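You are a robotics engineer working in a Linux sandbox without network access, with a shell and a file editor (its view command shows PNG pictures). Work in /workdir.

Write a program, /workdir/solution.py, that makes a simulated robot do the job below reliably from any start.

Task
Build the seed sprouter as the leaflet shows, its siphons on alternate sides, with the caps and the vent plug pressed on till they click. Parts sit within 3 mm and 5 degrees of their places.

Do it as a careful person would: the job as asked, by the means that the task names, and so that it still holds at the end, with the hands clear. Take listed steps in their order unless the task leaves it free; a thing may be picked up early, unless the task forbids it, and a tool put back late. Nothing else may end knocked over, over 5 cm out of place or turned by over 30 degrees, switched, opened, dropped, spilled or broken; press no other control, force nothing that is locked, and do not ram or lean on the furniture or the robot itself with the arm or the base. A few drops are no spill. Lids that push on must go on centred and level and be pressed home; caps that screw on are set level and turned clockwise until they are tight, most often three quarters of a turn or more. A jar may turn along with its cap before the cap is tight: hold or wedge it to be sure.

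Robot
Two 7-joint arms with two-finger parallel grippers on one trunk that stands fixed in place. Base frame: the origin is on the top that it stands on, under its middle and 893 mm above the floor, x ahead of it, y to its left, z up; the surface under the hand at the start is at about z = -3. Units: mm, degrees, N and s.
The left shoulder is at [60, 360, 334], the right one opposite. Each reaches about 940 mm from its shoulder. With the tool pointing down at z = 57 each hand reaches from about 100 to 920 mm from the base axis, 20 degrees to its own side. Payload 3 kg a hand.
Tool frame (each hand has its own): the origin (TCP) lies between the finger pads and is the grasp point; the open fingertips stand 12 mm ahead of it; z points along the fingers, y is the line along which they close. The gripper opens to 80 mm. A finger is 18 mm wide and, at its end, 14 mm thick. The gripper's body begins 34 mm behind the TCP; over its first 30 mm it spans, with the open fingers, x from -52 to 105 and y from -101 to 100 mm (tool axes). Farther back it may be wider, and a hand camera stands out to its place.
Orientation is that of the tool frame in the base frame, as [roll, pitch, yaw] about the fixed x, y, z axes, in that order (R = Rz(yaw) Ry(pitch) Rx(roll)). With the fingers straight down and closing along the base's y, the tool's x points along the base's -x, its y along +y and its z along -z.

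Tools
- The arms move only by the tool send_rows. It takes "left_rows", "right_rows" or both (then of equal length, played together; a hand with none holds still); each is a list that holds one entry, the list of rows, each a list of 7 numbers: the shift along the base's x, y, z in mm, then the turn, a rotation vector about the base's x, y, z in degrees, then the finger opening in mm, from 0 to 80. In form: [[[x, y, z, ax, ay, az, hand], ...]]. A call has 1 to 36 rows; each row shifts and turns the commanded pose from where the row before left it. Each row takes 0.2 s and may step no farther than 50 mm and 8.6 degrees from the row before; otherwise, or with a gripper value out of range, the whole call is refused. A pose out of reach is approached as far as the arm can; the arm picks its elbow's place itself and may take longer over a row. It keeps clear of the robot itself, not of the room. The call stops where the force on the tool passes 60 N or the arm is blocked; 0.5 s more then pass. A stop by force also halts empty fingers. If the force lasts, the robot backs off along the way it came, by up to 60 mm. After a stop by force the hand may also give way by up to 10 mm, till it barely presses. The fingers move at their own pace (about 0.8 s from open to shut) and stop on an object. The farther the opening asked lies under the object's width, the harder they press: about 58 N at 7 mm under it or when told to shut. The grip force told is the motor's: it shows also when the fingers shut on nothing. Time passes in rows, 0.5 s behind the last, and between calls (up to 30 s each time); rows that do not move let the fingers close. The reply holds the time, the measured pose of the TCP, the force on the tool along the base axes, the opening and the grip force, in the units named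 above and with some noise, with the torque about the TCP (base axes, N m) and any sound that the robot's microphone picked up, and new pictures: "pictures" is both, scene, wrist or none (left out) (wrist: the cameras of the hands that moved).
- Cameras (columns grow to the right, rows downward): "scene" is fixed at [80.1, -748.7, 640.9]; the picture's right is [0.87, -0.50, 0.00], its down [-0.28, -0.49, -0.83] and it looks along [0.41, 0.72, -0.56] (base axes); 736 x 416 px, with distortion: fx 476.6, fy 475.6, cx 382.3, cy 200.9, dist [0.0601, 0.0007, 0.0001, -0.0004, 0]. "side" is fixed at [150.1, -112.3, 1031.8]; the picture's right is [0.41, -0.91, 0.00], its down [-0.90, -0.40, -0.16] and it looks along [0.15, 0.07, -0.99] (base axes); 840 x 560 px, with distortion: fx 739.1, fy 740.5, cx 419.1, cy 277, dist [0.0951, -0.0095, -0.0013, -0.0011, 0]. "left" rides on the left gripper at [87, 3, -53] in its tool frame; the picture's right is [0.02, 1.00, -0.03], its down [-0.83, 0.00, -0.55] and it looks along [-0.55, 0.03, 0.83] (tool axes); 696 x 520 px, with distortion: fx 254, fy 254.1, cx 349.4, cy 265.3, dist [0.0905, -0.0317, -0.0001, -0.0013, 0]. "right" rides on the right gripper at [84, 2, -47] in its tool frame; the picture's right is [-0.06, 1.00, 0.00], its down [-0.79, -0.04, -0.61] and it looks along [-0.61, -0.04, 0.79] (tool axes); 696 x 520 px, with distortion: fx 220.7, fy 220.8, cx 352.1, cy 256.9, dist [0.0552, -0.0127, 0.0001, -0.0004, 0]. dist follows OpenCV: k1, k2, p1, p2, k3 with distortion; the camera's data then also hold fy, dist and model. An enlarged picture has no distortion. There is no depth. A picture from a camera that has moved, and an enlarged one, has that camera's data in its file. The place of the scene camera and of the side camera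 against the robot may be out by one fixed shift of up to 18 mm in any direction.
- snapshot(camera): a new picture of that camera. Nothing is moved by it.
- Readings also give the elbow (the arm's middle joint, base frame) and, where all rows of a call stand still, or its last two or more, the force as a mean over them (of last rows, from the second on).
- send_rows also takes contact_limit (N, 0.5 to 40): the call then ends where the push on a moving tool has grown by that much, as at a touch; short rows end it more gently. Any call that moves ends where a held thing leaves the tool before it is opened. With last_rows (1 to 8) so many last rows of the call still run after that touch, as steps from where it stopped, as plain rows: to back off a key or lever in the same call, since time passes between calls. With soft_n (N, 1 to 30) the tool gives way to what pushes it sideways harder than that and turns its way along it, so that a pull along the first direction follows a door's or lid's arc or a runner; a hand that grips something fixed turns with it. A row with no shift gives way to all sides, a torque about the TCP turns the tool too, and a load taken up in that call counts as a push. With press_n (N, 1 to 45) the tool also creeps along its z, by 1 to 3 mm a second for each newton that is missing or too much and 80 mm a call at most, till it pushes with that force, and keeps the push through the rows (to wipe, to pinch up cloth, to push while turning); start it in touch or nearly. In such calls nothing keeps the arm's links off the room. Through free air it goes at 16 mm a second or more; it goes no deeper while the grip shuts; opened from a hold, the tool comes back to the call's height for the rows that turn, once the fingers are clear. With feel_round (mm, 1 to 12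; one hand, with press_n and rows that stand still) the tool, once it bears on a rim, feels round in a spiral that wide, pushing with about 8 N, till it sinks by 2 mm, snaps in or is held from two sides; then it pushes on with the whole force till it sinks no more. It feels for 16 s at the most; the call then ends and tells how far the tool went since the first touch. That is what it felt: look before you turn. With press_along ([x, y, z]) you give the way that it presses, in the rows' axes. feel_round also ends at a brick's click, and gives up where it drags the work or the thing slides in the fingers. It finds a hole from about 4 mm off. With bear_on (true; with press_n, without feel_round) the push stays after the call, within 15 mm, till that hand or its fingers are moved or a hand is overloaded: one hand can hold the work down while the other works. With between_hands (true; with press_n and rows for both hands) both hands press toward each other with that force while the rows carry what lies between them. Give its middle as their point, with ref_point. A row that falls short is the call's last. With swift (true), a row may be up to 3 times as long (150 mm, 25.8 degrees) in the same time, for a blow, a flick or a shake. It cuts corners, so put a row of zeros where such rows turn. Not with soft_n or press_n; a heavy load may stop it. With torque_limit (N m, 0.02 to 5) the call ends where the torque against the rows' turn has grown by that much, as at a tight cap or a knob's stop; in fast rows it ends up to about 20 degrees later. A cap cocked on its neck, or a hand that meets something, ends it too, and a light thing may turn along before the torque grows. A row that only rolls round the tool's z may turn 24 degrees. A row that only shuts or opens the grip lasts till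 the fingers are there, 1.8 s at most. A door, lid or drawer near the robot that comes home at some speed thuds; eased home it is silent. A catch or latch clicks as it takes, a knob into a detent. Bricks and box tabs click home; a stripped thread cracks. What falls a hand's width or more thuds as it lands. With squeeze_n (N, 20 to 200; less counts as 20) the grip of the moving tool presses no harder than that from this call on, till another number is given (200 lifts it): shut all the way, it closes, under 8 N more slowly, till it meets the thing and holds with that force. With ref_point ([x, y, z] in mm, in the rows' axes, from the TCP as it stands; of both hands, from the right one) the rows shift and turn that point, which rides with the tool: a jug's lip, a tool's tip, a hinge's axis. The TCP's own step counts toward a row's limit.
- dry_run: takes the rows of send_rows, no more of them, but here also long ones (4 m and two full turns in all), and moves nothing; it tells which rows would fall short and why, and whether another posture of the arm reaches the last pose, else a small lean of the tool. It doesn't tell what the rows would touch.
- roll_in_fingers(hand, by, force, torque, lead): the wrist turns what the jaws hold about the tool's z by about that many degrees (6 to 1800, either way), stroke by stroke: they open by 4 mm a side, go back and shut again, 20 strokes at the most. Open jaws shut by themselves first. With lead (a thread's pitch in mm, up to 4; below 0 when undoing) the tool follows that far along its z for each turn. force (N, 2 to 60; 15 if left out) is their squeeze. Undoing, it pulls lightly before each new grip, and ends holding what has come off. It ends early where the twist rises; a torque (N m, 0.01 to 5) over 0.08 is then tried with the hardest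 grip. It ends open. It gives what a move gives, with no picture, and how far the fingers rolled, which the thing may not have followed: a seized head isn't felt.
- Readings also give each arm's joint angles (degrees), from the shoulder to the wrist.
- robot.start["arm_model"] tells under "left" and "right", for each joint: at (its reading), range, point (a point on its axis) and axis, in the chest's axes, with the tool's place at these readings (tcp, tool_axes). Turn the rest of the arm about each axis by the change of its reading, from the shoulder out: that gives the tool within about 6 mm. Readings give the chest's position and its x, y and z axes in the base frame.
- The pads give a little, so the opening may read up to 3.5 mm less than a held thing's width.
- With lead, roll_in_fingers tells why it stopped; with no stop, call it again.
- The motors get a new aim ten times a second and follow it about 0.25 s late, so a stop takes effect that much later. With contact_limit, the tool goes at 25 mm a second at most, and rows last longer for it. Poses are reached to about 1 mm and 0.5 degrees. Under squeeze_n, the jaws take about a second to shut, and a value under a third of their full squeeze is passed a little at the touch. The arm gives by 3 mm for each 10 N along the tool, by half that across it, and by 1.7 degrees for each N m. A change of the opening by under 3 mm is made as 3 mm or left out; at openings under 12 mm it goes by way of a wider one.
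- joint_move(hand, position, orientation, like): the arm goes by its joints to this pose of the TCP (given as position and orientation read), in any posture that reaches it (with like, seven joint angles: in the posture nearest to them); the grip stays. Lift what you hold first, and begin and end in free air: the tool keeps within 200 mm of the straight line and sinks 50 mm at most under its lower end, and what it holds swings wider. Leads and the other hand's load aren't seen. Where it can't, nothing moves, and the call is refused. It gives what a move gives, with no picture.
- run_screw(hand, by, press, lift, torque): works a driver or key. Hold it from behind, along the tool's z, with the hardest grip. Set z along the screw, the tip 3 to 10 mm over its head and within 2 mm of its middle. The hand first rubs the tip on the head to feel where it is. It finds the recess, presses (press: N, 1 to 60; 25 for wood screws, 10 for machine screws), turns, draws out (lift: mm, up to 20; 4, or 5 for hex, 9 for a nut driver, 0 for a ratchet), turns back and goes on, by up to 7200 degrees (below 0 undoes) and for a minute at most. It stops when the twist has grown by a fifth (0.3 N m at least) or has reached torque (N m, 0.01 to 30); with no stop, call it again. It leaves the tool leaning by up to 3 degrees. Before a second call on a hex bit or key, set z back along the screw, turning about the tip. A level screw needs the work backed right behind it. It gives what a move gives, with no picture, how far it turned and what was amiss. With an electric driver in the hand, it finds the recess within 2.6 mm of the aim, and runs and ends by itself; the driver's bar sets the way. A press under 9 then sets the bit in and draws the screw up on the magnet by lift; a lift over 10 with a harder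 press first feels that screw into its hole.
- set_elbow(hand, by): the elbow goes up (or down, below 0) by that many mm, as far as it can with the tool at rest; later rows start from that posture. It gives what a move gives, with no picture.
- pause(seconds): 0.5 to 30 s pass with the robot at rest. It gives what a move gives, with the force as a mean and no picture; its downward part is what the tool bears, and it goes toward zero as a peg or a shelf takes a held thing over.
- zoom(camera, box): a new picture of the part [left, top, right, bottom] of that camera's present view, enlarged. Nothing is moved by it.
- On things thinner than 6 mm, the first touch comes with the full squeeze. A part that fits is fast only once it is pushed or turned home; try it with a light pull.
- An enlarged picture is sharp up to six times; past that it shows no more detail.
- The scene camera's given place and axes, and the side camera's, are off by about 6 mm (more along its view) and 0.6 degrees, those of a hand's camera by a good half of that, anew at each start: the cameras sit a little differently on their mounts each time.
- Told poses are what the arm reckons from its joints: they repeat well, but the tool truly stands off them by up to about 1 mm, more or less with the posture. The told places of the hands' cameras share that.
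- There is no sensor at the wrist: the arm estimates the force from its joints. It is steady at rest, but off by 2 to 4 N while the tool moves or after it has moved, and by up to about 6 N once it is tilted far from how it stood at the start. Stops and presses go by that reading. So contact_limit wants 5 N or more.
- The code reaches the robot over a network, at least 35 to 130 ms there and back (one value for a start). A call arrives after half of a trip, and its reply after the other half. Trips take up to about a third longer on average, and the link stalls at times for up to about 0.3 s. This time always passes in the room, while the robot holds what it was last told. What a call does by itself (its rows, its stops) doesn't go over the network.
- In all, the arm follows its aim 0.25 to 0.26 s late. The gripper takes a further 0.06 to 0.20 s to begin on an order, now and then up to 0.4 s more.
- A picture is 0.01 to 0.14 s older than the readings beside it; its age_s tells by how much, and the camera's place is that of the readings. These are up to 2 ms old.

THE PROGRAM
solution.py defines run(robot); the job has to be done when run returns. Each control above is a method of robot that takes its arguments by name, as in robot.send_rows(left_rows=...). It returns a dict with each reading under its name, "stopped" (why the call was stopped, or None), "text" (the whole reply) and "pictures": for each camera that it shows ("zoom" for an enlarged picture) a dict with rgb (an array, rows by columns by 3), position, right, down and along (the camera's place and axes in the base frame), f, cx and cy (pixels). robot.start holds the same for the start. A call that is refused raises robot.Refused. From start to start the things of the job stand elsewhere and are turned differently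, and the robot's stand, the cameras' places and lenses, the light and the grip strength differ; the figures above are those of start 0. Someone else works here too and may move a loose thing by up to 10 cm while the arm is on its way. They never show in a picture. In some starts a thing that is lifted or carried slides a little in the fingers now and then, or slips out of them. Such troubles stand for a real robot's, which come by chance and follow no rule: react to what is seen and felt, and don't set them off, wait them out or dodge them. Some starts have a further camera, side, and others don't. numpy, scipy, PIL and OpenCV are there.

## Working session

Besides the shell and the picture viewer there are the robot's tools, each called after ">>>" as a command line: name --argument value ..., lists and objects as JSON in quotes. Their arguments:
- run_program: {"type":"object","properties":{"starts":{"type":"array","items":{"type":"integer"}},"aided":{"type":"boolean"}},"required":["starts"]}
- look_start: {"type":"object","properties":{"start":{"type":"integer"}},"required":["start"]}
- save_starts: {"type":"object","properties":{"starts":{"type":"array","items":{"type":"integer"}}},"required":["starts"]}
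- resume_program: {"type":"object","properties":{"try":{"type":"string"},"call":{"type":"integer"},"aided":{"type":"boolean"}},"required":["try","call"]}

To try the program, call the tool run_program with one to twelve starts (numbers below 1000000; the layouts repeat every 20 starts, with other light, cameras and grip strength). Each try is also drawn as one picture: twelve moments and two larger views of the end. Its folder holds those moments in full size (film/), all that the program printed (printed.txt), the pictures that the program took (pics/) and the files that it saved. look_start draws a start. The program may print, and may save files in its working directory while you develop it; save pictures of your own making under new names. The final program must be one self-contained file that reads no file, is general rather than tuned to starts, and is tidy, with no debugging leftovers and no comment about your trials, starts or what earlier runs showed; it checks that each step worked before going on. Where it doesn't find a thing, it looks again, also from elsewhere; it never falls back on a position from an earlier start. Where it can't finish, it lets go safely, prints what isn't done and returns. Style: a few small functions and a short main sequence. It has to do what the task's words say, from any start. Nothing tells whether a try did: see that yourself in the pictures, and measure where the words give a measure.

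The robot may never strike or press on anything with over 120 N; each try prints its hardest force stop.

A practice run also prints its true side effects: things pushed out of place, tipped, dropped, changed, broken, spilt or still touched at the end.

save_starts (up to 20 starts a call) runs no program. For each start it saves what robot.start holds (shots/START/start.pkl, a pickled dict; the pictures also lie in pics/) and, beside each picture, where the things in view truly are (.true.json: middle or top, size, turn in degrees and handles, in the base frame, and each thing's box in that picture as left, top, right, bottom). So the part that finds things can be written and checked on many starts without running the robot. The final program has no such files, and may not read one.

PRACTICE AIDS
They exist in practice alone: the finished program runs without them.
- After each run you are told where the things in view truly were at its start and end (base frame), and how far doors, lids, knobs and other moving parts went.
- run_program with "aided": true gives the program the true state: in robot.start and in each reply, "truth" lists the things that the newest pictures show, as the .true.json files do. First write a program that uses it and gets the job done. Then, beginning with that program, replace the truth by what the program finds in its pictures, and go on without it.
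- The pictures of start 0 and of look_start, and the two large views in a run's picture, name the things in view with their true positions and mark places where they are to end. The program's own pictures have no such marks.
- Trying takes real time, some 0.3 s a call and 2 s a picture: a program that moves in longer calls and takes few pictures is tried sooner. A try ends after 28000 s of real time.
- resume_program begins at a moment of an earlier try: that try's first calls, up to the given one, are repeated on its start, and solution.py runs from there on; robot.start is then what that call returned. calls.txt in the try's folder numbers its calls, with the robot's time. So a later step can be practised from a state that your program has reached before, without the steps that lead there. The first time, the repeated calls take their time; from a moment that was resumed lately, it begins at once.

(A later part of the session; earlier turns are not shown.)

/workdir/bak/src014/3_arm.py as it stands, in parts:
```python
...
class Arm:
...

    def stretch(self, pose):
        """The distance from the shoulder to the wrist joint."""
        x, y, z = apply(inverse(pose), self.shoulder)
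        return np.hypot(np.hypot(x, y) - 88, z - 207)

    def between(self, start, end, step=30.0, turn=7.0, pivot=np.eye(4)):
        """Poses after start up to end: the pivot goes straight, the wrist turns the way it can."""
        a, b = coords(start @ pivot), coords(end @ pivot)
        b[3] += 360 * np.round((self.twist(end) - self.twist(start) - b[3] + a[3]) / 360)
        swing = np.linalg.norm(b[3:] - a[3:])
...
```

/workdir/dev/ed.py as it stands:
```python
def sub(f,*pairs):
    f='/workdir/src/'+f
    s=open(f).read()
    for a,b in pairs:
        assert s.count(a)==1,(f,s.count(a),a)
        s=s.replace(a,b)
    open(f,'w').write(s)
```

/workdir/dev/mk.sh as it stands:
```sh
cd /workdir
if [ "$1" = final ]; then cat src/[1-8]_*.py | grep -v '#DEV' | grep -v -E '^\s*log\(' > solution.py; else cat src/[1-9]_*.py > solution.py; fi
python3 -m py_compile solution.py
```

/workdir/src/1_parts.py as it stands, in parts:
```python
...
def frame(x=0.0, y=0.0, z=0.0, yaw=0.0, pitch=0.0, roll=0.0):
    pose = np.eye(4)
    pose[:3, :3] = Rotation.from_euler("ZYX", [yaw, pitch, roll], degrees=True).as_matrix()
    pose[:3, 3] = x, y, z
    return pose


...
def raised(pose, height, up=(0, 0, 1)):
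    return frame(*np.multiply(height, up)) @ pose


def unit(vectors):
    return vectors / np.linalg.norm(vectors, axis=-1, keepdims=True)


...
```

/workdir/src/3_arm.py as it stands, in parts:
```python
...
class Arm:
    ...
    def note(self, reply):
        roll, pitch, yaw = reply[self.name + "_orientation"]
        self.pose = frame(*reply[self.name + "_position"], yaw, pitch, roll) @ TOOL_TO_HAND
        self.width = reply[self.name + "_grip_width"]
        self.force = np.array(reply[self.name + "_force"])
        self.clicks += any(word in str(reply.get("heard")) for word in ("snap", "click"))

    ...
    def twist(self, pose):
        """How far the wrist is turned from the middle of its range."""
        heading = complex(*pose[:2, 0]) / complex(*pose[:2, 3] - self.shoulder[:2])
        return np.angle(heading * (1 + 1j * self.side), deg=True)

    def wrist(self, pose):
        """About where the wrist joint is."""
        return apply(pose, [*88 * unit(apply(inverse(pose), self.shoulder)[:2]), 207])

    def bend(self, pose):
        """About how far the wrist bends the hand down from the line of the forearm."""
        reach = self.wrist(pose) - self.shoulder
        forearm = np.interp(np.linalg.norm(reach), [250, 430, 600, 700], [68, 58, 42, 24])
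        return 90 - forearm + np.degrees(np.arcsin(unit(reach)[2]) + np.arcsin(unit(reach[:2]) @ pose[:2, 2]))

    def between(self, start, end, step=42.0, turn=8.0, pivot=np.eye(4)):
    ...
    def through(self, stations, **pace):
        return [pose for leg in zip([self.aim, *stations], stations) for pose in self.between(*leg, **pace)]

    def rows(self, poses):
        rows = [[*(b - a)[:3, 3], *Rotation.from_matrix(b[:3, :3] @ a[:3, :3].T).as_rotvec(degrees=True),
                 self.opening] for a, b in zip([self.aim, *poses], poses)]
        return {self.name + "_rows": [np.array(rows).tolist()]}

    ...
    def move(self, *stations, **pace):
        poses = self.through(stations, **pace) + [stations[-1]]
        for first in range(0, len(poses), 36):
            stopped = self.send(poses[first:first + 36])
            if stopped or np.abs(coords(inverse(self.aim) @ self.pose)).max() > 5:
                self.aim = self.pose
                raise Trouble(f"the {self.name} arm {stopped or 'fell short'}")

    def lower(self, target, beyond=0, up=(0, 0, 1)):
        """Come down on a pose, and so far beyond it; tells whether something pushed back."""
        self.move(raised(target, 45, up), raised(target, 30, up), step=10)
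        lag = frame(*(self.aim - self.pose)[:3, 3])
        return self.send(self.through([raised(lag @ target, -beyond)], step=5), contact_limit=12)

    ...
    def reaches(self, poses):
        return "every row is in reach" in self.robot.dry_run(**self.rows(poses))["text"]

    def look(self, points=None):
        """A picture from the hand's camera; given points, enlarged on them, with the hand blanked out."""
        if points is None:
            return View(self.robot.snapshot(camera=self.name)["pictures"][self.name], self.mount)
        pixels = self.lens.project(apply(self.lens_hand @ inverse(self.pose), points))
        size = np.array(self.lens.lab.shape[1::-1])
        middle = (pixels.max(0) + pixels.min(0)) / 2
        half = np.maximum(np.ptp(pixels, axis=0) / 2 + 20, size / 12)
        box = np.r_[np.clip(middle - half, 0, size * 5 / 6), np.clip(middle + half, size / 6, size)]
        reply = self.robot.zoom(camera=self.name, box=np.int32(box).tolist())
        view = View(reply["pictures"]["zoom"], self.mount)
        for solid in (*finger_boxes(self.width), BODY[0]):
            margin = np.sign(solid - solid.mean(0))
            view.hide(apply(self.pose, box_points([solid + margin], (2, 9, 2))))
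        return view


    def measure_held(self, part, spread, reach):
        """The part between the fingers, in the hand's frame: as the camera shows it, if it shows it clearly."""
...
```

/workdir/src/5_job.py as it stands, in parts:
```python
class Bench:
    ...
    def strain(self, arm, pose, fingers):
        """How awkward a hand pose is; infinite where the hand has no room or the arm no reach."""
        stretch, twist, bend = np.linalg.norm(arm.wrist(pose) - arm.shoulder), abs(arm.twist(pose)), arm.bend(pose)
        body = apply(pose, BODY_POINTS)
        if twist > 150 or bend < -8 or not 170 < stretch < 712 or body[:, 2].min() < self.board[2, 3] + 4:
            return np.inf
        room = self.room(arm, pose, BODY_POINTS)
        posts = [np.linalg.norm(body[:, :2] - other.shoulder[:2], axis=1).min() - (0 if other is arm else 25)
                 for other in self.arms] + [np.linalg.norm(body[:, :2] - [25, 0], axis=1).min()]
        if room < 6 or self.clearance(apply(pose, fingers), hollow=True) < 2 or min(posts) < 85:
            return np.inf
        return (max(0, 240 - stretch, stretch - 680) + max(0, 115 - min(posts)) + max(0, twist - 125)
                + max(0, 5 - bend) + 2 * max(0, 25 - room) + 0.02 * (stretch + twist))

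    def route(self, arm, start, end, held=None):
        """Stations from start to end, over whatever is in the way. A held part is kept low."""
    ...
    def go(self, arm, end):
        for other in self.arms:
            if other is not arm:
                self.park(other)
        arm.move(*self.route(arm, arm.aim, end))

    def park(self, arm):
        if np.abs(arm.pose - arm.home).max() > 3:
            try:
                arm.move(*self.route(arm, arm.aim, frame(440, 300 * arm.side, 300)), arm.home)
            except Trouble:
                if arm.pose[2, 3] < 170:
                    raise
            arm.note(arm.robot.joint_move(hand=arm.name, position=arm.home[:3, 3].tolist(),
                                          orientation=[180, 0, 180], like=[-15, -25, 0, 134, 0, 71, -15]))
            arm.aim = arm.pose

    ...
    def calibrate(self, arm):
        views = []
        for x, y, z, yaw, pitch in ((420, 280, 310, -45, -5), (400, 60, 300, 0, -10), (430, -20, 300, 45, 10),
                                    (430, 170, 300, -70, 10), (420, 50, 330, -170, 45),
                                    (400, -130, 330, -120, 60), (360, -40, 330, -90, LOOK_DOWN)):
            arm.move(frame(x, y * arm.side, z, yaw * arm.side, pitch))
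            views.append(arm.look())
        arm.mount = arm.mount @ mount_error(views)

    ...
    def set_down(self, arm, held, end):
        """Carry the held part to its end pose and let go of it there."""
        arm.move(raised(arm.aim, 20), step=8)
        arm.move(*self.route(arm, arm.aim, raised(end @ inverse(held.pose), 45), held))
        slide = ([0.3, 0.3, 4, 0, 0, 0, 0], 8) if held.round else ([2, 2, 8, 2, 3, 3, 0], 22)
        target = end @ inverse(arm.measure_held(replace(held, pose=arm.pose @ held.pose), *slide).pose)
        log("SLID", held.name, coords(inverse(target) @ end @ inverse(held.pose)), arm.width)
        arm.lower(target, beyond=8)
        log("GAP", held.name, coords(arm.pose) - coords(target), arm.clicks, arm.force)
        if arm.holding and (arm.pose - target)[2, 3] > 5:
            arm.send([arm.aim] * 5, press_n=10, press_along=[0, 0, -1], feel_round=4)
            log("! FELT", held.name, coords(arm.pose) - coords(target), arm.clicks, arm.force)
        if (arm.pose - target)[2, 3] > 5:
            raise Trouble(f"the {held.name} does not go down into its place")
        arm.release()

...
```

```bash
cd /workdir && grep -n -B14 -A3 "forearm" runs/023_start3/log.txt | sed -E 's/F \[[^]]*\]//' | cut -c1-200 | head -40; cat dev/mock.py; cat dev/stats.py
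```

```text
482-PLAN plug right [  0.52  -0.    17.82 180.   -28.     0.  ]
483-! ASIDE plug 180 [182. -88.   0.  51.  -0.  -0.] [ 288. -123.   13.  -45.  -73.   -0.]
484-PRINT ! ASIDE plug 180 [182. -88.   0.  51.  -0.  -0.] [ 288. -123.   13.  -45.  -73.   -0.]
485-   407 780.9 send_ r  [299.6, -232.8, 76.6]  w 79.8 q [  52    1  -31  164   33   39 -163] 
486-fit refind plug [408] score 0.8 q 0.84 [ 300.15 -232.98   -1.48  -25.71   -0.      0.  ] d [ 1.5  -0.25 -0.   -0.02  0.    0.  ] 108.15
487-   409 782.6 send_ r  [299.6, -232.8, 76.5]  w 37.4 q [  52    1  -31  164   33   39 -163] 
488-   410 784.3 send_ r  [300.9, -233.4, 46.2]  w 37.4 q [  52    9  -28  161   44   38 -172] 
489-   411 786.1 send_ r {'contact_limit': 12} [301.0, -233.1, 17.3]  w 37.4 q [  49   17  -24  158   53   36 -180] 
490-fit refind plug [408, 412] score 0.84 q 0.82 [ 299.51 -232.81   -2.01  -25.71   -0.      0.  ] d [-0.65 -0.12 -0.54  0.   -0.    0.  ] 108.15
491-   413 787.9 send_ r  [300.8, -233.0, 16.2]  w 22.2 q [  49   17  -23  158   53   36 -180] 
492-fit measure_held plug [414] score 0.82 q 0.74 [ 299.57 -232.25   -2.01  -25.71   -0.01    0.  ] d [-0.19  0.53  0.   -0.   -0.01  0.  ] 108.15
493-fit <genexpr> plug [414] score 0.82 q 0.75 [ 299.56 -232.23   -2.02  -25.71   -0.01    0.  ] d [-0.2   0.54 -0.   -0.   -0.01  0.  ] 108.15
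494-fit <genexpr> plug [414] score 0.74 q 0.75 [ 299.51 -232.17   -2.02  -25.71   -0.01    0.01] d [-0.09  0.04 -0.01 -0.   -0.    0.01] 108.15
495-   415 789.6 send_ r  [300.7, -233.4, 36.5]  w 22.2 q [  50   12  -26  160   47   37 -175] 
496:   416 794.9 send_ r  [289.3, -332.8, 46.1]  w 22.2 q [112  50 -64 159  39  52 -60] {'stopped': 'row 20 (right hand): the arm was blocked (forearm on something outside); the commanded pose is now 
497-   417 796.3 send_ r  [289.1, -332.7, 65.7]  w 22.2 q [116  49 -69 160  36  54 -59] {'hardest press of base, trunk or arm so far': '37 N', 'stops so far': 1}
498-   418 800.8 send_ r  [300.0, -233.0, 62.1]  w 22.2 q [ 101   21  -73  160   58   52 -181] {'hardest press of base, trunk or arm so far': '37 N', 'stops so far': 1}
499-fit measure_held plug [419] score 0.82 q 0.75 [ 298.69 -232.23   44.11  -25.61   -0.21    0.19] d [-0.06 -0.11  0.23 -0.   -0.    0.  ] 108.15
500-fit <genexpr> plug [419] score 0.82 q 0.76 [ 298.68 -232.23   44.1   -25.61   -0.21    0.19] d [-0.06 -0.12  0.23  0.   -0.    0.  ] 108.15
501-fit <genexpr> plug [419] score 0.75 q 0.78 [ 298.61 -232.26   44.1   -25.61   -0.21    0.19] d [-0.05 -0.07 -0.01  0.   -0.    0.  ] 108.15
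502-SLID plug [ 0.2   0.18  0.15  0.    0.   -0.  ] 22.2
503-   420 802.4 send_ r  [300.0, -233.1, 46.3]  w 22.2 q [  94   25  -66  159   62   52 -185] {'hardest press of base, trunk or arm so far': '37 N', 'stops so far': 1}
504-   421 804.7 send_ r {'contact_limit': 12} [300.3, -232.9, 15.9]  w 22.2 q [  87   32  -56  156   70   53 -190] {'stopped': 'contact', 'hardest press of base, trunk or arm so far': '37 N', 'stops 
505-GAP plug [-0.08 -0.08 -0.62  0.09  0.21 -0.21] 0 [-2.3 -0.6  7.1]
506-   422 806.2 send_ r  [300.3, -232.9, 15.8]  w 33.1 q [  87   32  -56  156   70   53 -190] {'hardest press of base, trunk or arm so far': '37 N', 'stops so far': 1}
507-   423 808.0 send_ r  [300.6, -232.8, 75.7]  w 33.1 q [ 107   17  -81  161   52   51 -177] {'hardest press of base, trunk or arm so far': '37 N', 'stops so far': 1}
508:PRINT plug: the right arm stopped in row 20 (right hand): the arm was blocked (forearm on something outside); the commanded pose is now the measured one
509-   424 809.6 send_ r  [300.1, -232.6, 136.1]  w 33.1 q [ 133   29 -110  162   50   66 -175] {'hardest press of base, trunk or arm so far': '37 N', 'stops so far': 1}
510-   425 816.0 send_ r  [470.8, -470.6, 399.9]  w 33.1 q [  91   50 -124  130   39   85  -49] {'hardest press of base, trunk or arm so far': '37 N', 'stops so far': 1}
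511-   426 820.7 joint r  [469.7, -469.8, 400.1]  w 33.1 q [-15 -23   0 133   0  71 -14] {'hardest press of base, trunk or arm so far': '37 N', 'stops so far': 1}
import sys,time; sys.path.insert(0,'/workdir/dev')
import lib
from lib import *
lib.log=lambda *a:None
def mock(s,placed=1):
    b=Bench.__new__(Bench); b.arms=[]
    for n,side in(('left',1),('right',-1)):
        a=Arm.__new__(Arm); a.name=n;a.side=side;a.shoulder=np.array([60,360*side,334.]);a.opening=80;b.arms.append(a)
    T=things(s); d=[t for t in T if t['name']=='drip dish'][0]; z=d['foot_top_z'][0]
    b.board=frame(*d['centre'][:2],z,d['yaw']); b.scale=1;b.tried=[]
    b.stack=[replace(DISH,pose=b.board)]+[replace(TIERS[0],pose=raised(b.board,43+30*i)) for i in range(min(3,placed))]
    P=lambda n,k:[replace(k,pose=frame(*t['centre'][:2],z,t['yaw'])) for t in T if t['name'].endswith(n)]
    b.loose=P('tier',TIERS[0])[placed:]+P('cap',CAP)[placed:]+(P('lid',LID)+P('plug',PLUG) if placed<4 else [])
    if placed==4: b.stack.append(replace(LID,pose=raised(b.board,133)))
    return b
import sys,glob,re,numpy as np,collections
np.set_printoptions(precision=2,suppress=True,linewidth=200)
D=collections.defaultdict(list)
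for pat in sys.argv[1:]:
  for f in glob.glob(f'/workdir/runs/{pat}*/log.txt'):
    last=''
    for l in open(f):
        w=l.split()
        if not w: continue
        if w[0] in('RESULT','GAP','SLID','PRESSED','DRAG','DRIFT'):
            k=next((k for k in('tier','cap','lid','plug') if k in l),last); last=k
            D[w[0],k].append([float(x) for x in re.findall(r'-?\d+\.?\d*',l)])
for k in sorted(D):
    a=np.array(D[k]); print(k,len(a)); print('   min',a.min(0),'\n   med',np.median(a,0),'\n   max',a.max(0))
```

```bash
cd /workdir && mkdir -p bak/src025 && cp src/*.py bak/src025/ && cat dev/ed.py && python3 - <<'E'
import sys; sys.path.insert(0,'dev')
from ed import sub
sub('3_arm.py',
('''        self.force = np.array(reply[self.name + "_force"])
''','''        self.force, self.elbow = (np.array(reply[self.name + reading]) for reading in ("_force", "_elbow"))
'''),
('''    def bend(self, pose):
        """About how far the wrist bends the hand down from the line of the forearm."""
        reach = self.wrist(pose) - self.shoulder
        forearm = np.interp(np.linalg.norm(reach), [250, 430, 600, 700], [68, 58, 42, 24])
        return 90 - forearm + np.degrees(np.arcsin(unit(reach)[2]) + np.arcsin(unit(reach[:2]) @ pose[:2, 2]))
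''','''    def stretch(self, pose):
        return np.linalg.norm(self.wrist(pose) - self.shoulder)

    def bend(self, pose):
        """About how far the wrist bends the hand down from the line of the forearm."""
        reach = self.wrist(pose) - self.shoulder
        forearm = np.interp(self.stretch(pose), [250, 430, 600, 700], [68, 58, 42, 24])
        return 90 - forearm + np.degrees(np.arcsin(unit(reach)[2]) + np.arcsin(unit(reach[:2]) @ pose[:2, 2]))
'''),
('''    def lower(self, target''','''    def travel(self, *stations):
        """Move through free air in stages, and raise the elbow whenever it has swung in towards the mast."""
        poses = self.through(stations)
        for stage in np.array_split(poses, len(poses) // 16 + 1):
            ahead, elbow = (complex(*point[:2] - self.shoulder[:2]) for point in (self.pose[:, 3], self.elbow))
            if self.side * (elbow * abs(ahead) / ahead).imag < -85:
                self.note(self.robot.set_elbow(hand=self.name, by=250))
            self.move(*stage)

    def lower(self, target'''),
('''        return view


    def measure_held''','''        return view

    def measure_held'''))
sub('5_job.py',
('stretch, twist, bend = np.linalg.norm(arm.wrist(pose) - arm.shoulder), abs(arm.twist(pose)), arm.bend(pose)','stretch, twist, bend = arm.stretch(pose), abs(arm.twist(pose)), arm.bend(pose)'),
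('not 170 < stretch < 712','not 190 < stretch < 712'),
('        arm.move(*self.route(arm, arm.aim, end))','        arm.travel(*self.route(arm, arm.aim, end))'),
('arm.move(*self.route(arm, arm.aim, frame(440','arm.travel(*self.route(arm, arm.aim, frame(440'),
('arm.move(frame(x, y * arm.side','arm.travel(frame(x, y * arm.side'),
('arm.move(*self.route(arm, arm.aim, raised(end @','arm.travel(*self.route(arm, arm.aim, raised(end @'),
)
sub('3_arm.py',('''        return "every row is in reach" in self.robot.dry_run(**self.rows(poses))["text"]''','''        return (min(map(self.stretch, poses)) > 185
                and "every row is in reach" in self.robot.dry_run(**self.rows(poses))["text"])'''))
E
sed -i 's/^SABOTAGE = .*/SABOTAGE = dict(tier=0.7, lid=1.5)/' src/9_dev.py; sh dev/mk.sh; grep -h "SLIPPED" runs/0{1[4-9],2[01]}*/log.txt | sort | uniq -c
```

```text
def sub(f,*pairs):
    f='/workdir/src/'+f
    s=open(f).read()
    for a,b in pairs:
        assert s.count(a)==1,(f,s.count(a),a)
        s=s.replace(a,b)
    open(f,'w').write(s)
      2 PRINT green tier: SLIPPED OUT
      1 PRINT lid: SLIPPED OUT
      1 PRINT purple tier: SLIPPED OUT
```

>>> run_program --starts '[112,113,114,115,116,117,118,119]'

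```text
start 112: the program ran to its end; ended at 854 s after 518 calls; force stops 0; side effects: none; picture: runs/026_start112/film.png
truly, at the start (base frame, mm): sprouting tier middle [374.0, 200.0, 19.0], turned 79.0 degrees; sprouting tier middle [303.0, -79.0, 19.0], turned 66.0 degrees; sprouting tier middle [391.0, 351.0, 19.0], turned -103.0 degrees; sprouter lid middle [248.0, -241.0, 14.0], turned -172.0 degrees; siphon cap middle [268.0, 274.0, 9.0], turned -90.0 degrees; siphon cap middle [250.0, 226.0, 9.0], turned -99.0 degrees; siphon cap middle [184.0, -79.0, 9.0], turned 96.0 degrees; vent plug middle [168.0, -182.0, 12.0], turned -29.0 degrees; misting bottle trigger middle [366.0, 628.0, 177.0], turned to -0.0 degrees (shut 0.0, open 20.0); misting bottle middle [338.0, 639.0, 107.0], turned 158.0 degrees; sprouter leaflet middle [527.0, -89.0, 124.0], turned -100.0 degrees; drip dish middle [317.0, 67.0, 25.0], turned -102.0 degrees; sprouter kit board middle [288.0, 74.0, 2.0], turned -102.0 degrees
truly, at the end (base frame, mm): sprouting tier middle [317.0, 68.0, 61.0], turned -103.0 degrees; sprouting tier middle [317.0, 68.0, 90.0], turned 77.0 degrees; sprouting tier middle [316.0, 69.0, 120.0], turned -103.0 degrees; sprouter lid middle [316.0, 69.0, 145.0], turned -103.0 degrees; siphon cap middle [312.0, 43.0, 62.0], turned -174.0 degrees; siphon cap middle [322.0, 93.0, 91.0], turned -78.0 degrees; siphon cap middle [311.0, 44.0, 121.0], turned 145.0 degrees; vent plug middle [316.0, 69.0, 160.0], turned 0.0 degrees; misting bottle trigger middle [366.0, 628.0, 177.0], turned to -0.0 degrees (shut 0.0, open 20.0); misting bottle middle [338.0, 639.0, 107.0], turned 158.0 degrees
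truly, parts that move: misting bottle trigger turns from 0 (shut) to 20 (open) degrees: -0 at the start, -0 to -0 on the way, -0 at the end
DROP green tier [-119.   22.   70.]
green tier: test drop
DROP orange tier [125.  15. 100.]
orange tier: test drop
cap: SLIPPED OUT
DROP lid [315.  -1.  30.]
lid: test drop
The sprouter is built.

start 113: the program ran to its end; ended at 887 s after 534 calls; force stops 0; side effects: none; picture: runs/026_start113/film.png
truly, at the start (base frame, mm): sprouting tier middle [333.0, 255.0, 19.0], turned 103.0 degrees; sprouting tier middle [413.0, -338.0, 19.0], turned 62.0 degrees; sprouting tier middle [352.0, 113.0, 19.0], turned 110.0 degrees; sprouter lid middle [375.0, -199.0, 14.0], turned 97.0 degrees; siphon cap middle [210.0, 150.0, 9.0], turned -58.0 degrees; siphon cap middle [229.0, 76.0, 9.0], turned 119.0 degrees; siphon cap middle [251.0, -220.0, 9.0], turned 121.0 degrees; vent plug middle [257.0, -369.0, 12.0], turned -170.0 degrees; sprouter leaflet middle [551.0, 54.0, 119.0], turned -83.0 degrees; misting bottle trigger middle [203.0, 500.0, 177.0], turned to -0.0 degrees (shut 0.0, open 20.0)
truly, at the end (base frame, mm): sprouting tier middle [341.0, -45.0, 61.0], turned -83.0 degrees; sprouting tier middle [340.0, -44.0, 90.0], turned 97.0 degrees; sprouting tier middle [340.0, -44.0, 120.0], turned -83.0 degrees; sprouter lid middle [339.0, -44.0, 144.0], turned 97.0 degrees; siphon cap middle [344.0, -70.0, 62.0], turned -78.0 degrees; siphon cap middle [336.0, -19.0, 92.0], turned 39.0 degrees; siphon cap middle [343.0, -69.0, 120.0], turned -179.0 degrees; vent plug middle [339.0, -44.0, 160.0], turned -89.0 degrees; misting bottle trigger middle [203.0, 500.0, 177.0], turned to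 -0.0 degrees (shut 0.0, open 20.0); misting bottle middle [173.0, 501.0, 107.0], turned 177.0 degrees
truly, parts that move: misting bottle trigger turns from 0 (shut) to 20 (open) degrees: -0 at the start, -0 to -0 on the way, -0 at the end
DROP green tier [-124.   10.   70.]
green tier: test drop
DROP orange tier [225.  27.  49.]
orange tier: test drop
DROP lid [148.  14.  85.]
lid: test drop
The sprouter is built.

start 114: the program ran to its end; ended at 658 s after 397 calls; force stops 0; side effects: none; picture: runs/026_start114/film.png
truly, at the start (base frame, mm): sprouting tier middle [467.0, 400.0, 20.0], turned 85.0 degrees; sprouting tier middle [366.0, -21.0, 20.0], turned 83.0 degrees; sprouting tier middle [418.0, 241.0, 20.0], turned -10.0 degrees; sprouter lid middle [328.0, -179.0, 15.0], turned 132.0 degrees; siphon cap middle [311.0, 322.0, 11.0], turned -107.0 degrees; siphon cap middle [300.0, 265.0, 11.0], turned -36.0 degrees; siphon cap middle [251.0, -14.0, 11.0], turned 137.0 degrees; vent plug middle [222.0, -135.0, 13.0], turned -89.0 degrees; sprouter leaflet middle [596.0, 54.0, 124.0], turned -107.0 degrees; misting bottle trigger middle [432.0, 676.0, 179.0], turned to -0.0 degrees (shut 0.0, open 20.0); drip dish middle [370.0, 117.0, 27.0], turned -103.0 degrees; sprouter kit board middle [342.0, 124.0, 4.0], turned -103.0 degrees; misting bottle middle [404.0, 688.0, 109.0], turned 157.0 degrees
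truly, at the end (base frame, mm): sprouting tier middle [370.0, 116.0, 62.0], turned -103.0 degrees; sprouting tier middle [370.0, 115.0, 92.0], turned 77.0 degrees; sprouting tier middle [422.0, 269.0, 20.0], turned 76.0 degrees; sprouter lid middle [328.0, -179.0, 15.0], turned 132.0 degrees; siphon cap middle [364.0, 91.0, 63.0], turned -126.0 degrees; siphon cap middle [376.0, 140.0, 92.0], turned -116.0 degrees; siphon cap middle [251.0, -14.0, 11.0], turned 137.0 degrees; vent plug middle [222.0, -135.0, 13.0], turned -89.0 degrees; drip dish middle [370.0, 117.0, 27.0], turned -104.0 degrees; sprouter kit board middle [342.0, 124.0, 4.0], turned -103.0 degrees; sprouter leaflet middle [596.0, 54.0, 124.0], turned -107.0 degrees; misting bottle trigger middle [432.0, 676.0, 179.0], turned to -0.0 degrees (shut 0.0, open 20.0); misting bottle middle [404.0, 688.0, 109.0], turned 157.0 degrees
truly, parts that move: misting bottle trigger turns from 0 (shut) to 20 (open) degrees: -0 at the start, -0 to -0 on the way, -0 at the end
DROP orange tier [97. 19. 99.]
orange tier: test drop
! ASIDE orange tier 0 [ 82.  33.  38. 172. -55.  -0.] [-280.  -40.    0.   -0.    0.    0.]
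DROP purple tier [-61.   8. 129.]
purple tier: test drop
! ASIDE purple tier 0 [ -67.   -8.   64. -116.   46.   56.] [-160.   15.    0.   -0.    0.    0.]
purple tier: the left arm fell short
Not done: the left arm fell short. Still to be fitted: purple tier, cap, lid, plug.

start 115: the program ran to its end; ended at 757 s after 460 calls; force stops 0; side effects: none; picture: runs/026_start115/film.png
truly, at the start (base frame, mm): sprouting tier middle [358.0, 128.0, 24.0], turned -27.0 degrees; sprouting tier middle [418.0, -351.0, 24.0], turned 174.0 degrees; sprouting tier middle [325.0, 276.0, 24.0], turned 93.0 degrees; sprouter lid middle [420.0, -179.0, 19.0], turned -17.0 degrees; siphon cap middle [249.0, 144.0, 14.0], turned -35.0 degrees; siphon cap middle [245.0, 99.0, 14.0], turned -28.0 degrees; siphon cap middle [313.0, -193.0, 14.0], turned -5.0 degrees; vent plug middle [312.0, -349.0, 19.0], turned -81.0 degrees; sprouter leaflet middle [608.0, -39.0, 126.0], turned -85.0 degrees; drip dish middle [368.0, -32.0, 30.0], turned -81.0 degrees; sprouter kit board middle [338.0, -37.0, 7.0], turned -81.0 degrees; misting bottle middle [180.0, 509.0, 112.0], turned 179.0 degrees
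truly, at the end (base frame, mm): sprouting tier middle [369.0, -32.0, 67.0], turned -81.0 degrees; sprouting tier middle [368.0, -32.0, 97.0], turned 99.0 degrees; sprouting tier middle [368.0, -31.0, 127.0], turned -81.0 degrees; sprouter lid middle [367.0, -30.0, 152.0], turned -81.0 degrees; siphon cap middle [373.0, -58.0, 67.0], turned -36.0 degrees; siphon cap middle [364.0, -6.0, 97.0], turned -8.0 degrees; siphon cap middle [372.0, -57.0, 127.0], turned 55.0 degrees; vent plug middle [367.0, -30.0, 167.0], turned -61.0 degrees; misting bottle middle [180.0, 509.0, 112.0], turned 179.0 degrees
truly, parts that move: misting bottle trigger turns from 0 (shut) to 20 (open) degrees: -0 at the start, -0 to -0 on the way, -0 at the end
DROP lid [ 16.   4. 161.]
lid: test drop
! ASIDE lid 0 [  12.   -7.  140. -167.    6.    8.] [120. -95.   0. 180.   0.   0.]
The sprouter is built.

start 116: the program ran to its end; ended at 1044 s after 664 calls; force stops 0; side effects: none; picture: runs/026_start116/film.png
truly, at the start (base frame, mm): sprouting tier middle [373.0, -229.0, 21.0], turned -101.0 degrees; sprouting tier middle [368.0, 60.0, 21.0], turned 84.0 degrees; sprouting tier middle [367.0, 188.0, 21.0], turned 88.0 degrees; sprouter lid middle [364.0, -377.0, 16.0], turned -13.0 degrees; siphon cap middle [240.0, 121.0, 11.0], turned -80.0 degrees; siphon cap middle [251.0, 52.0, 11.0], turned -13.0 degrees; siphon cap middle [261.0, -238.0, 11.0], turned -77.0 degrees; vent plug middle [222.0, -370.0, 13.0], turned 48.0 degrees; sprouter leaflet middle [575.0, -155.0, 125.0], turned -93.0 degrees; drip dish middle [345.0, -90.0, 27.0], turned -90.0 degrees; sprouter kit board middle [316.0, -89.0, 4.0], turned -90.0 degrees
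truly, at the end (base frame, mm): sprouting tier middle [345.0, -89.0, 63.0], turned -91.0 degrees; sprouting tier middle [344.0, -88.0, 92.0], turned 89.0 degrees; sprouting tier middle [343.0, -88.0, 121.0], turned -91.0 degrees; sprouter lid middle [343.0, -88.0, 146.0], turned -1.0 degrees; siphon cap middle [345.0, -114.0, 63.0], turned -1.0 degrees; siphon cap middle [344.0, -63.0, 92.0], turned 7.0 degrees; siphon cap middle [343.0, -113.0, 122.0], turned -19.0 degrees; vent plug middle [343.0, -88.0, 161.0], turned 138.0 degrees; misting bottle middle [250.0, 475.0, 109.0], turned 170.0 degrees
truly, parts that move: misting bottle trigger turns from 0 (shut) to 20 (open) degrees: -0 at the start, -0 to -0 on the way, -0 at the end
DROP green tier [69. 14. 70.]
green tier: test drop
! ASIDE green tier 0 [92. -4. 25.  0. 32.  0.] [160. -95.   0. -90.   0.   0.]
! FELT green tier [ 1.3   0.15 16.39 -0.77 -0.19 -0.57] 0 [0.4 2.5 8. ]
green tier: the green tier does not go down into its place
! ASIDE green tier 0 [83. -7. 28.  0. 36. -0.] [120.  15.   0.  90.   0.   0.]
DROP orange tier [-85.  12. 100.]
orange tier: test drop
DROP purple tier [-151.   11.   19.]
purple tier: test drop
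DROP lid [150.   9. 116.]
lid: test drop
The sprouter is built.

start 117: the program ran to its end; ended at 1070 s after 630 calls; force stops 0; side effects: none; picture: runs/026_start117/film.png
truly, at the start (base frame, mm): sprouting tier middle [367.0, -275.0, 19.0], turned -27.0 degrees; sprouting tier middle [370.0, 53.0, 19.0], turned 65.0 degrees; sprouting tier middle [364.0, 201.0, 19.0], turned -104.0 degrees; sprouter lid middle [377.0, -419.0, 14.0], turned -89.0 degrees; siphon cap middle [256.0, 73.0, 10.0], turned -167.0 degrees; siphon cap middle [261.0, 30.0, 10.0], turned 154.0 degrees; siphon cap middle [265.0, -245.0, 10.0], turned 50.0 degrees; vent plug middle [253.0, -411.0, 14.0], turned -90.0 degrees; sprouter leaflet middle [578.0, -63.0, 118.0], turned -90.0 degrees; drip dish middle [356.0, -106.0, 26.0], turned -90.0 degrees; sprouter kit board middle [326.0, -107.0, 2.0], turned -90.0 degrees
truly, at the end (base frame, mm): sprouting tier middle [357.0, -107.0, 62.0], turned -90.0 degrees; sprouting tier middle [356.0, -107.0, 92.0], turned 91.0 degrees; sprouting tier middle [356.0, -107.0, 122.0], turned -89.0 degrees; sprouter lid middle [356.0, -108.0, 147.0], turned 1.0 degrees; siphon cap middle [357.0, -133.0, 63.0], turned -87.0 degrees; siphon cap middle [356.0, -81.0, 93.0], turned 174.0 degrees; siphon cap middle [356.0, -133.0, 122.0], turned 110.0 degrees; vent plug middle [356.0, -108.0, 163.0], turned 100.0 degrees; misting bottle middle [253.0, 457.0, 107.0], turned 170.0 degrees
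truly, parts that move: misting bottle trigger turns from 0 (shut) to 20 (open) degrees: -0 at the start, -0 to -0 on the way, -0 at the end
DROP green tier [37.  3. 69.]
green tier: test drop
! ASIDE green tier 0 [38.  4. 50. 13. -0. -0.] [120. -95.   0.  90.   0.   0.]
! FELT green tier [ 0.65  3.24  4.06 -0.   -2.75 -9.39] 0 [ 0.1 -0.6  1.8]
DROP orange tier [-46.   4. 100.]
orange tier: test drop
! ASIDE orange tier 0 [-46.   3.  79. 175.  -5.   0.] [-120.   15.    0.  180.    0.    0.]
DROP purple tier [-281.    9.   19.]
purple tier: test drop
DROP lid [193.  12.  20.]
lid: test drop
The sprouter is built.

start 118: the program ran to its end; ended at 1526 s after 930 calls; force stops 0; side effects: none; picture: runs/026_start118/film.png
truly, at the start (base frame, mm): sprouting tier middle [378.0, -225.0, 25.0], turned 179.0 degrees; sprouting tier middle [335.0, 87.0, 25.0], turned -172.0 degrees; sprouting tier middle [311.0, 241.0, 25.0], turned 98.0 degrees; sprouter lid middle [382.0, -359.0, 20.0], turned -1.0 degrees; siphon cap middle [211.0, 105.0, 16.0], turned -55.0 degrees; siphon cap middle [212.0, 72.0, 16.0], turned 140.0 degrees; siphon cap middle [263.0, -227.0, 16.0], turned -16.0 degrees; vent plug middle [251.0, -353.0, 18.0], turned 37.0 degrees; sprouter leaflet middle [579.0, -32.0, 131.0], turned -83.0 degrees; drip dish middle [335.0, -57.0, 31.0], turned -82.0 degrees; sprouter kit board middle [306.0, -61.0, 8.0], turned -82.0 degrees
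truly, at the end (base frame, mm): sprouting tier middle [335.0, -57.0, 67.0], turned -82.0 degrees; sprouting tier middle [334.0, -57.0, 96.0], turned 98.0 degrees; sprouting tier middle [334.0, -56.0, 126.0], turned -83.0 degrees; sprouter lid middle [334.0, -56.0, 150.0], turned 7.0 degrees; siphon cap middle [338.0, -82.0, 68.0], turned -35.0 degrees; siphon cap middle [331.0, -31.0, 97.0], turned 32.0 degrees; siphon cap middle [337.0, -82.0, 126.0], turned 46.0 degrees; vent plug middle [334.0, -56.0, 166.0], turned 87.0 degrees; misting bottle trigger middle [192.0, 487.0, 183.0], turned to -0.0 degrees (shut 0.0, open 20.0); misting bottle middle [162.0, 488.0, 114.0], turned 178.0 degrees
truly, parts that move: misting bottle trigger turns from 0 (shut) to 20 (open) degrees: -0 at the start, -0 to -0 on the way, -0 at the end
DROP green tier [142.  17.  45.]
green tier: test drop
DROP orange tier [-0.  1. 99.]
orange tier: test drop
! ASIDE orange tier 0 [   1.   -0.   71. -180.   -0.    0.] [-120.  -95.    0.  180.    0.    0.]
! FELT orange tier [-1.05  4.03 14.5  -1.95 -0.13 -0.65] 0 [0.8 0.  7.2]
orange tier: the orange tier does not go down into its place
! ASIDE orange tier 0 [   2.    0.   71. -180.   -0.    0.] [-120.  -95.    0.  180.    0.    0.]
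! FELT orange tier [-0.81  3.67 14.02 -4.09 -0.26 -0.7 ] 0 [ 0.8  0.5 10.5]
orange tier: the orange tier does not go down into its place
! ASIDE orange tier 0 [   2.    1.   71. -180.   -0.    0.] [-120.  -95.    0.   90.    0.    0.]
! FELT orange tier [-3.6  -0.2  14.59 -3.9   0.03 -0.23] 0 [ 2.8 -2.   8.7]
orange tier: the orange tier does not go down into its place
! ASIDE orange tier 0 [   1.    0.   71. -180.    0.    0.] [-120.  -95.    0.  180.    0.    0.]
! FELT orange tier [ 0.02  3.01 13.95 -4.18  0.07 -0.88] 0 [-1.8 -0.2  7.7]
orange tier: the orange tier does not go down into its place
! ASIDE orange tier 0 [   1.    1.   71. -180.   -0.   -0.] [-120.  -95.    0.  -90.    0.    0.]
! FELT orange tier [ 3.53 -0.75  5.43 -1.67  1.81 -8.96] 0 [-0.2  0.7  4.1]
orange tier: the orange tier does not go down into its place
! ASIDE orange tier 0 [   1.    1.   71. -179.   -0.    0.] [-120.  -40.    0.   90.    0.    0.]
orange tier: the orange tier is no longer where it was
DROP purple tier [-227.   11.   21.]
purple tier: test drop
DROP lid [282.   7.  20.]
lid: test drop
The sprouter is built.

start 119: the program ran to its end; ended at 982 s after 567 calls; force stops 0; side effects: none; picture: runs/026_start119/film.png
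truly, at the start (base frame, mm): sprouting tier middle [341.0, 215.0, 19.0], turned 77.0 degrees; sprouting tier middle [352.0, 59.0, 19.0], turned 95.0 degrees; sprouting tier middle [365.0, -257.0, 19.0], turned -102.0 degrees; sprouter lid middle [340.0, -401.0, 14.0], turned -70.0 degrees; siphon cap middle [221.0, 106.0, 9.0], turned 64.0 degrees; siphon cap middle [237.0, 34.0, 9.0], turned 104.0 degrees; siphon cap middle [238.0, -276.0, 9.0], turned 131.0 degrees; vent plug middle [249.0, -396.0, 14.0], turned -87.0 degrees; sprouter leaflet middle [570.0, -31.0, 116.0], turned -90.0 degrees; drip dish middle [334.0, -93.0, 25.0], turned -87.0 degrees; sprouter kit board middle [305.0, -95.0, 2.0], turned -87.0 degrees
truly, at the end (base frame, mm): sprouting tier middle [333.0, -95.0, 60.0], turned -87.0 degrees; sprouting tier middle [333.0, -96.0, 90.0], turned 93.0 degrees; sprouting tier middle [332.0, -96.0, 119.0], turned -87.0 degrees; sprouter lid middle [332.0, -96.0, 143.0], turned -87.0 degrees; siphon cap middle [334.0, -120.0, 61.0], turned 24.0 degrees; siphon cap middle [331.0, -70.0, 90.0], turned 24.0 degrees; siphon cap middle [333.0, -121.0, 119.0], turned 171.0 degrees; vent plug middle [332.0, -96.0, 159.0], turned 93.0 degrees; misting bottle middle [202.0, 463.0, 107.0], turned 173.0 degrees
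truly, parts that move: misting bottle trigger turns from 0 (shut) to 20 (open) degrees: -0 at the start, -0 to -0 on the way, -0 at the end
DROP green tier [-273.   20.   59.]
green tier: test drop
! FELT cap [ 0.49  0.19 -0.77  0.33  0.    0.2 ] 1 [-0.5  2.4  2.6]
DROP purple tier [152.  23.  93.]
purple tier: test drop
DROP lid [ -0.  -1. 158.]
lid: test drop
! ASIDE lid 0 [  2.   2. 128.   1.  -0.  -0.] [120.  15.   0.   0.   0.   0.]
DROP lid [ 21.   5. 155.]
lid: test drop
! ASIDE lid 0 [  22.    1.  133. -180.    4.    0.] [-120.   15.    0.  180.    0.    0.]
The sprouter is built.
```

```bash
cd /workdir && grep -n -A40 "^! ASIDE purple" runs/026_start114/log.txt | sed -E 's/F \[[^]]*\]//' | cut -c1-200 | head -30; grep -B3 "^! ASIDE purple" runs/026_start114/log.txt | cut -c1-200; grep "fit fallen" runs/026_start114/log.txt | cut -c1-200; grep -B8 -A3 "cap: SLIPPED" runs/026_start112/log.txt | cut -c1-250
```

```text
426:! ASIDE purple tier 0 [ -67.   -8.   64. -116.   46.   56.] [-160.   15.    0.   -0.    0.    0.]
427-PRINT ! ASIDE purple tier 0 [ -67.   -8.   64. -116.   46.   56.] [-160.   15.    0.   -0.    0.    0.]
428-   379 628.0 send_ l  [454.2, 356.0, 264.6]  w 80.0 q [ 25 -34 -33 172  -2   6 -89] 
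429-   380 631.6 send_ l  [438.2, 241.1, 129.1]  w 80.0 q [  89  -70 -109  147  -11   43 -157] 
430-fit refind purple tier [381] score 0.87 q 0.79 [378.35 183.71  68.53 139.83  47.11  55.33] d [-0.58  0.3   0.76 -0.84  0.    0.  ] 107.13
431-   382 633.5 send_ l  [438.1, 241.2, 129.0]  w 16.8 q [  89  -70 -109  147  -11   43 -157] 
432-   383 635.1 send_ l  [432.2, 214.7, 119.2]  w 16.8 q [  93  -71 -111  148  -12   38 -157] 
433-   384 637.1 send_ l {'contact_limit': 12} [424.9, 186.7, 107.9]  w 16.8 q [  97  -72 -113  149  -13   33 -157] 
434-   385 638.6 send_ l  [424.9, 186.8, 108.1]  w 2.7 q [  97  -72 -113  149  -13   33 -157] 
435-fit measure_held purple tier [386] score 0.79 q 0.91 [378.69 183.94  67.93 139.48  47.39  55.04] d [ 0.37 -0.63  0.05 -0.36 -0.03 -0.03] 107.13
436-fit <genexpr> purple tier [386] score 0.79 q 0.91 [378.65 183.94  67.91 139.51  47.38  55.07] d [ 0.4  -0.61  0.04 -0.35 -0.02 -0.03] 107.13
437-fit <genexpr> purple tier [386] score 0.91 q 0.93 [378.78 184.02  67.87 139.4   47.4   54.92] d [ 0.03 -0.11  0.06 -0.04 -0.04 -0.06] 107.13
438-   387 640.2 send_ l  [424.9, 186.6, 128.2]  w 2.7 q [  95  -72 -110  151  -12   34 -155] 
439-   388 644.4 send_ l  [433.9, 259.9, 185.6]  w 2.7 q [  80  -20  -53  169   58  -19 -122] 
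440-   389 648.0 send_ l  [418.9, 323.0, 76.1]  w 2.7 q [ 147  -31 -131  134  133  -32 -140] 
441-fit measure_held purple tier [390] score 0.79 q 1.0 [ 422.61  268.25   49.88 -103.75   -0.19    1.4 ] d [ 0.2   0.47  1.69 -0.05 -0.16  1.57] 107.13
442-fit <genexpr> purple tier [390] score 0.79 q 1.0 [ 422.57  268.34   49.98 -103.66   -0.09    1.41] d [ 0.12  0.41  1.79  0.05 -0.05  1.58] 107.13
443-fit <genexpr> purple tier [390] score 1.0 q 1.0 [ 422.65  268.27   49.93 -103.72   -0.13    1.47] d [-0.02  0.03  0.04  0.03  0.06  0.07] 107.13
444-SLID purple tier [-0.28 -0.13  1.17 -0.01 -1.64 -0.1 ] 2.7
445-   391 649.6 send_ l  [419.2, 324.1, 60.3]  w 2.7 q [ 154  -32 -139  132  137  -31 -144] 
446-   392 651.9 send_ l {'contact_limit': 12} [418.8, 324.0, 28.4]  w 2.7 q [ 155  -37 -139  132  127  -29 -134] {'stopped': 'contact'}
447-GAP purple tier [-0.09  0.9  -1.61 -0.29 -0.17 -0.14] 0 [ 0.4 -0.3 -1.9]
448-   393 653.6 send_ l  [418.8, 324.0, 28.4]  w 14.0 q [ 155  -37 -139  132  127  -29 -134] 
449-   394 655.4 send_ l  [418.8, 323.4, 88.8]  w 14.0 q [ 156  -26 -142  130  149  -32 -155] 
450-   395 656.4 send_ l  [419.2, 323.2, 94.1]  w 14.0 q [ 163  -24 -151  129  158  -32 -165] {'left hand out of reach, approached as far as the arm can': 'row 2 (row 2: joint 1, 6 at its end (1 is at
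451-PRINT purple tier: the left arm fell short
452-   396 657.2 send_ l  [418.8, 324.1, 99.7]  w 14.0 q [ 162  -24 -150  129  158  -33 -165] {'left hand out of reach, approached as far as the arm can': 'row 1 (row 1: joint 1, 6 at its end (1 is at
453-PRINT Not done: the left arm fell short. Still to be fitted: purple tier, cap, lid, plug.
454-   397 658.0 send_ l  [417.3, 324.0, 106.9]  w 14.0 q [ 163  -22 -152  130  161  -32 -167] {'left hand out of reach, approached as far as the arm can': 'row 1 (row 1: joint 1, 5, 6 at its end (1 i
   377 624.0 joint l  [470.1, 470.0, 400.2] F [1.2, 0.6, 0.2] w 80.0 q [-14 -24   0 133   0  70 -14] 
   378 dry left_rows every row is in reach
PLAN purple tier left [-52.1  -17.    28.03  90.     0.     0.  ]
! ASIDE purple tier 0 [ -67.   -8.   64. -116.   46.   56.] [-160.   15.    0.   -0.    0.    0.]
fit fallen orange tier [188, 190] score 0.68 q 0.73 0 [382.87  29.37  40.62  68.64 -54.67  -0.22] d [  4.08  -5.09 -14.43  94.27 -14.88  -5.48]
fit fallen orange tier [192, 194] score 0.48 q 0.83 0 [382.81  29.01  41.21  68.79 -55.2   -0.37] d [  4.79  31.62 -39.82  94.23 -55.2   -0.37]
fit fallen orange tier [196, 198] score 0.36 q 0.77 0 [383.38  28.92  39.12  68.19 -54.58   0.32] d [-23.53   8.08  35.82  96.72 -54.58   0.32]
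fit fallen orange tier [241, 243] score 0.99 q 0.99 0 [ 396.39  397.71    2.9  -103.87   -0.33   -0.1 ] d [ 0.09 -0.43 -0.16 -0.02 -0.33 -0.1 ]
fit fallen purple tier [369, 371] score 0.66 q 0.74 0 [ 378.46  182.76   66.67 -175.19  -35.29   60.27] d [  0.23  -3.29 -10.83  90.06  -3.82   4.79]
fit fallen purple tier [373, 375] score 0.55 q 0.87 0 [378.12 183.3   67.65 140.52  46.42  55.83] d [-37.5   27.29 -42.76  13.03  46.42  55.83]
   270 429.6 send_ r {'contact_limit': 12} [249.7, 226.3, 16.1] F [-1.4, -0.7, 2.2] w 31.2 q [ 48  44  23 108 -30  33 -75] 
fit refind cap [267, 271] score 0.99 q 0.91 [ 249.5   226.02    1.05 -102.51   -0.     -0.  ] d [ 0.01 -0.24 -0.2  -0.   -0.   -0.  ] 107.88
   272 431.2 send_ r  [249.9, 226.2, 16.2] F [-1.3, -0.9, 1.9] w 15.8 q [ 48  44  23 108 -30  33 -75] 
fit measure_held cap [273] score 0.91 q 1.0 [ 249.32  225.97    1.01 -102.51   -0.      0.01] d [ 0.09 -0.17 -0.04 -0.   -0.    0.01] 107.88
fit <genexpr> cap [273] score 0.91 q 1.0 [ 249.31  225.97    1.01 -102.51   -0.      0.01] d [ 0.09 -0.18 -0.04  0.   -0.    0.01] 107.88
fit <genexpr> cap [273] score 1.0 q 1.0 [ 249.25  225.99    0.97 -102.51   -0.      0.02] d [-0.   -0.07 -0.04  0.   -0.    0.01] 107.88
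   274 432.8 send_ r  [249.7, 225.6, 36.5] F [-1.6, -0.5, 0.6] w 15.8 q [ 47  42  24 109 -29  34 -76] 
   275 434.2 send_ r  [260.6, 205.6, 83.4] F [-2.6, -1.0, -0.3] w 0.0 q [ 44  33  25 115 -24  35 -68] {'stopped': 'row 4 (right hand): the held thing left the tool; the commanded pose is now the measured one'}
PRINT cap: SLIPPED OUT
   276 435.8 send_ r  [260.8, 205.1, 143.8] F [-1.1, -0.6, -0.5] w 0.0 q [ 41  26  30 116 -20  41 -71] 
   277 439.4 send_ r  [370.8, -108.2, 241.4] F [-1.3, 0.5, -1.1] w 0.0 q [ 21 -18  17 152   8  45 -26] 
   278 443.0 send_ r  [468.3, -471.0, 400.8] F [-1.4, -0.9, -0.2] w 0.0 q [ -8 -24  -5 133  -2  70 -13] 
```

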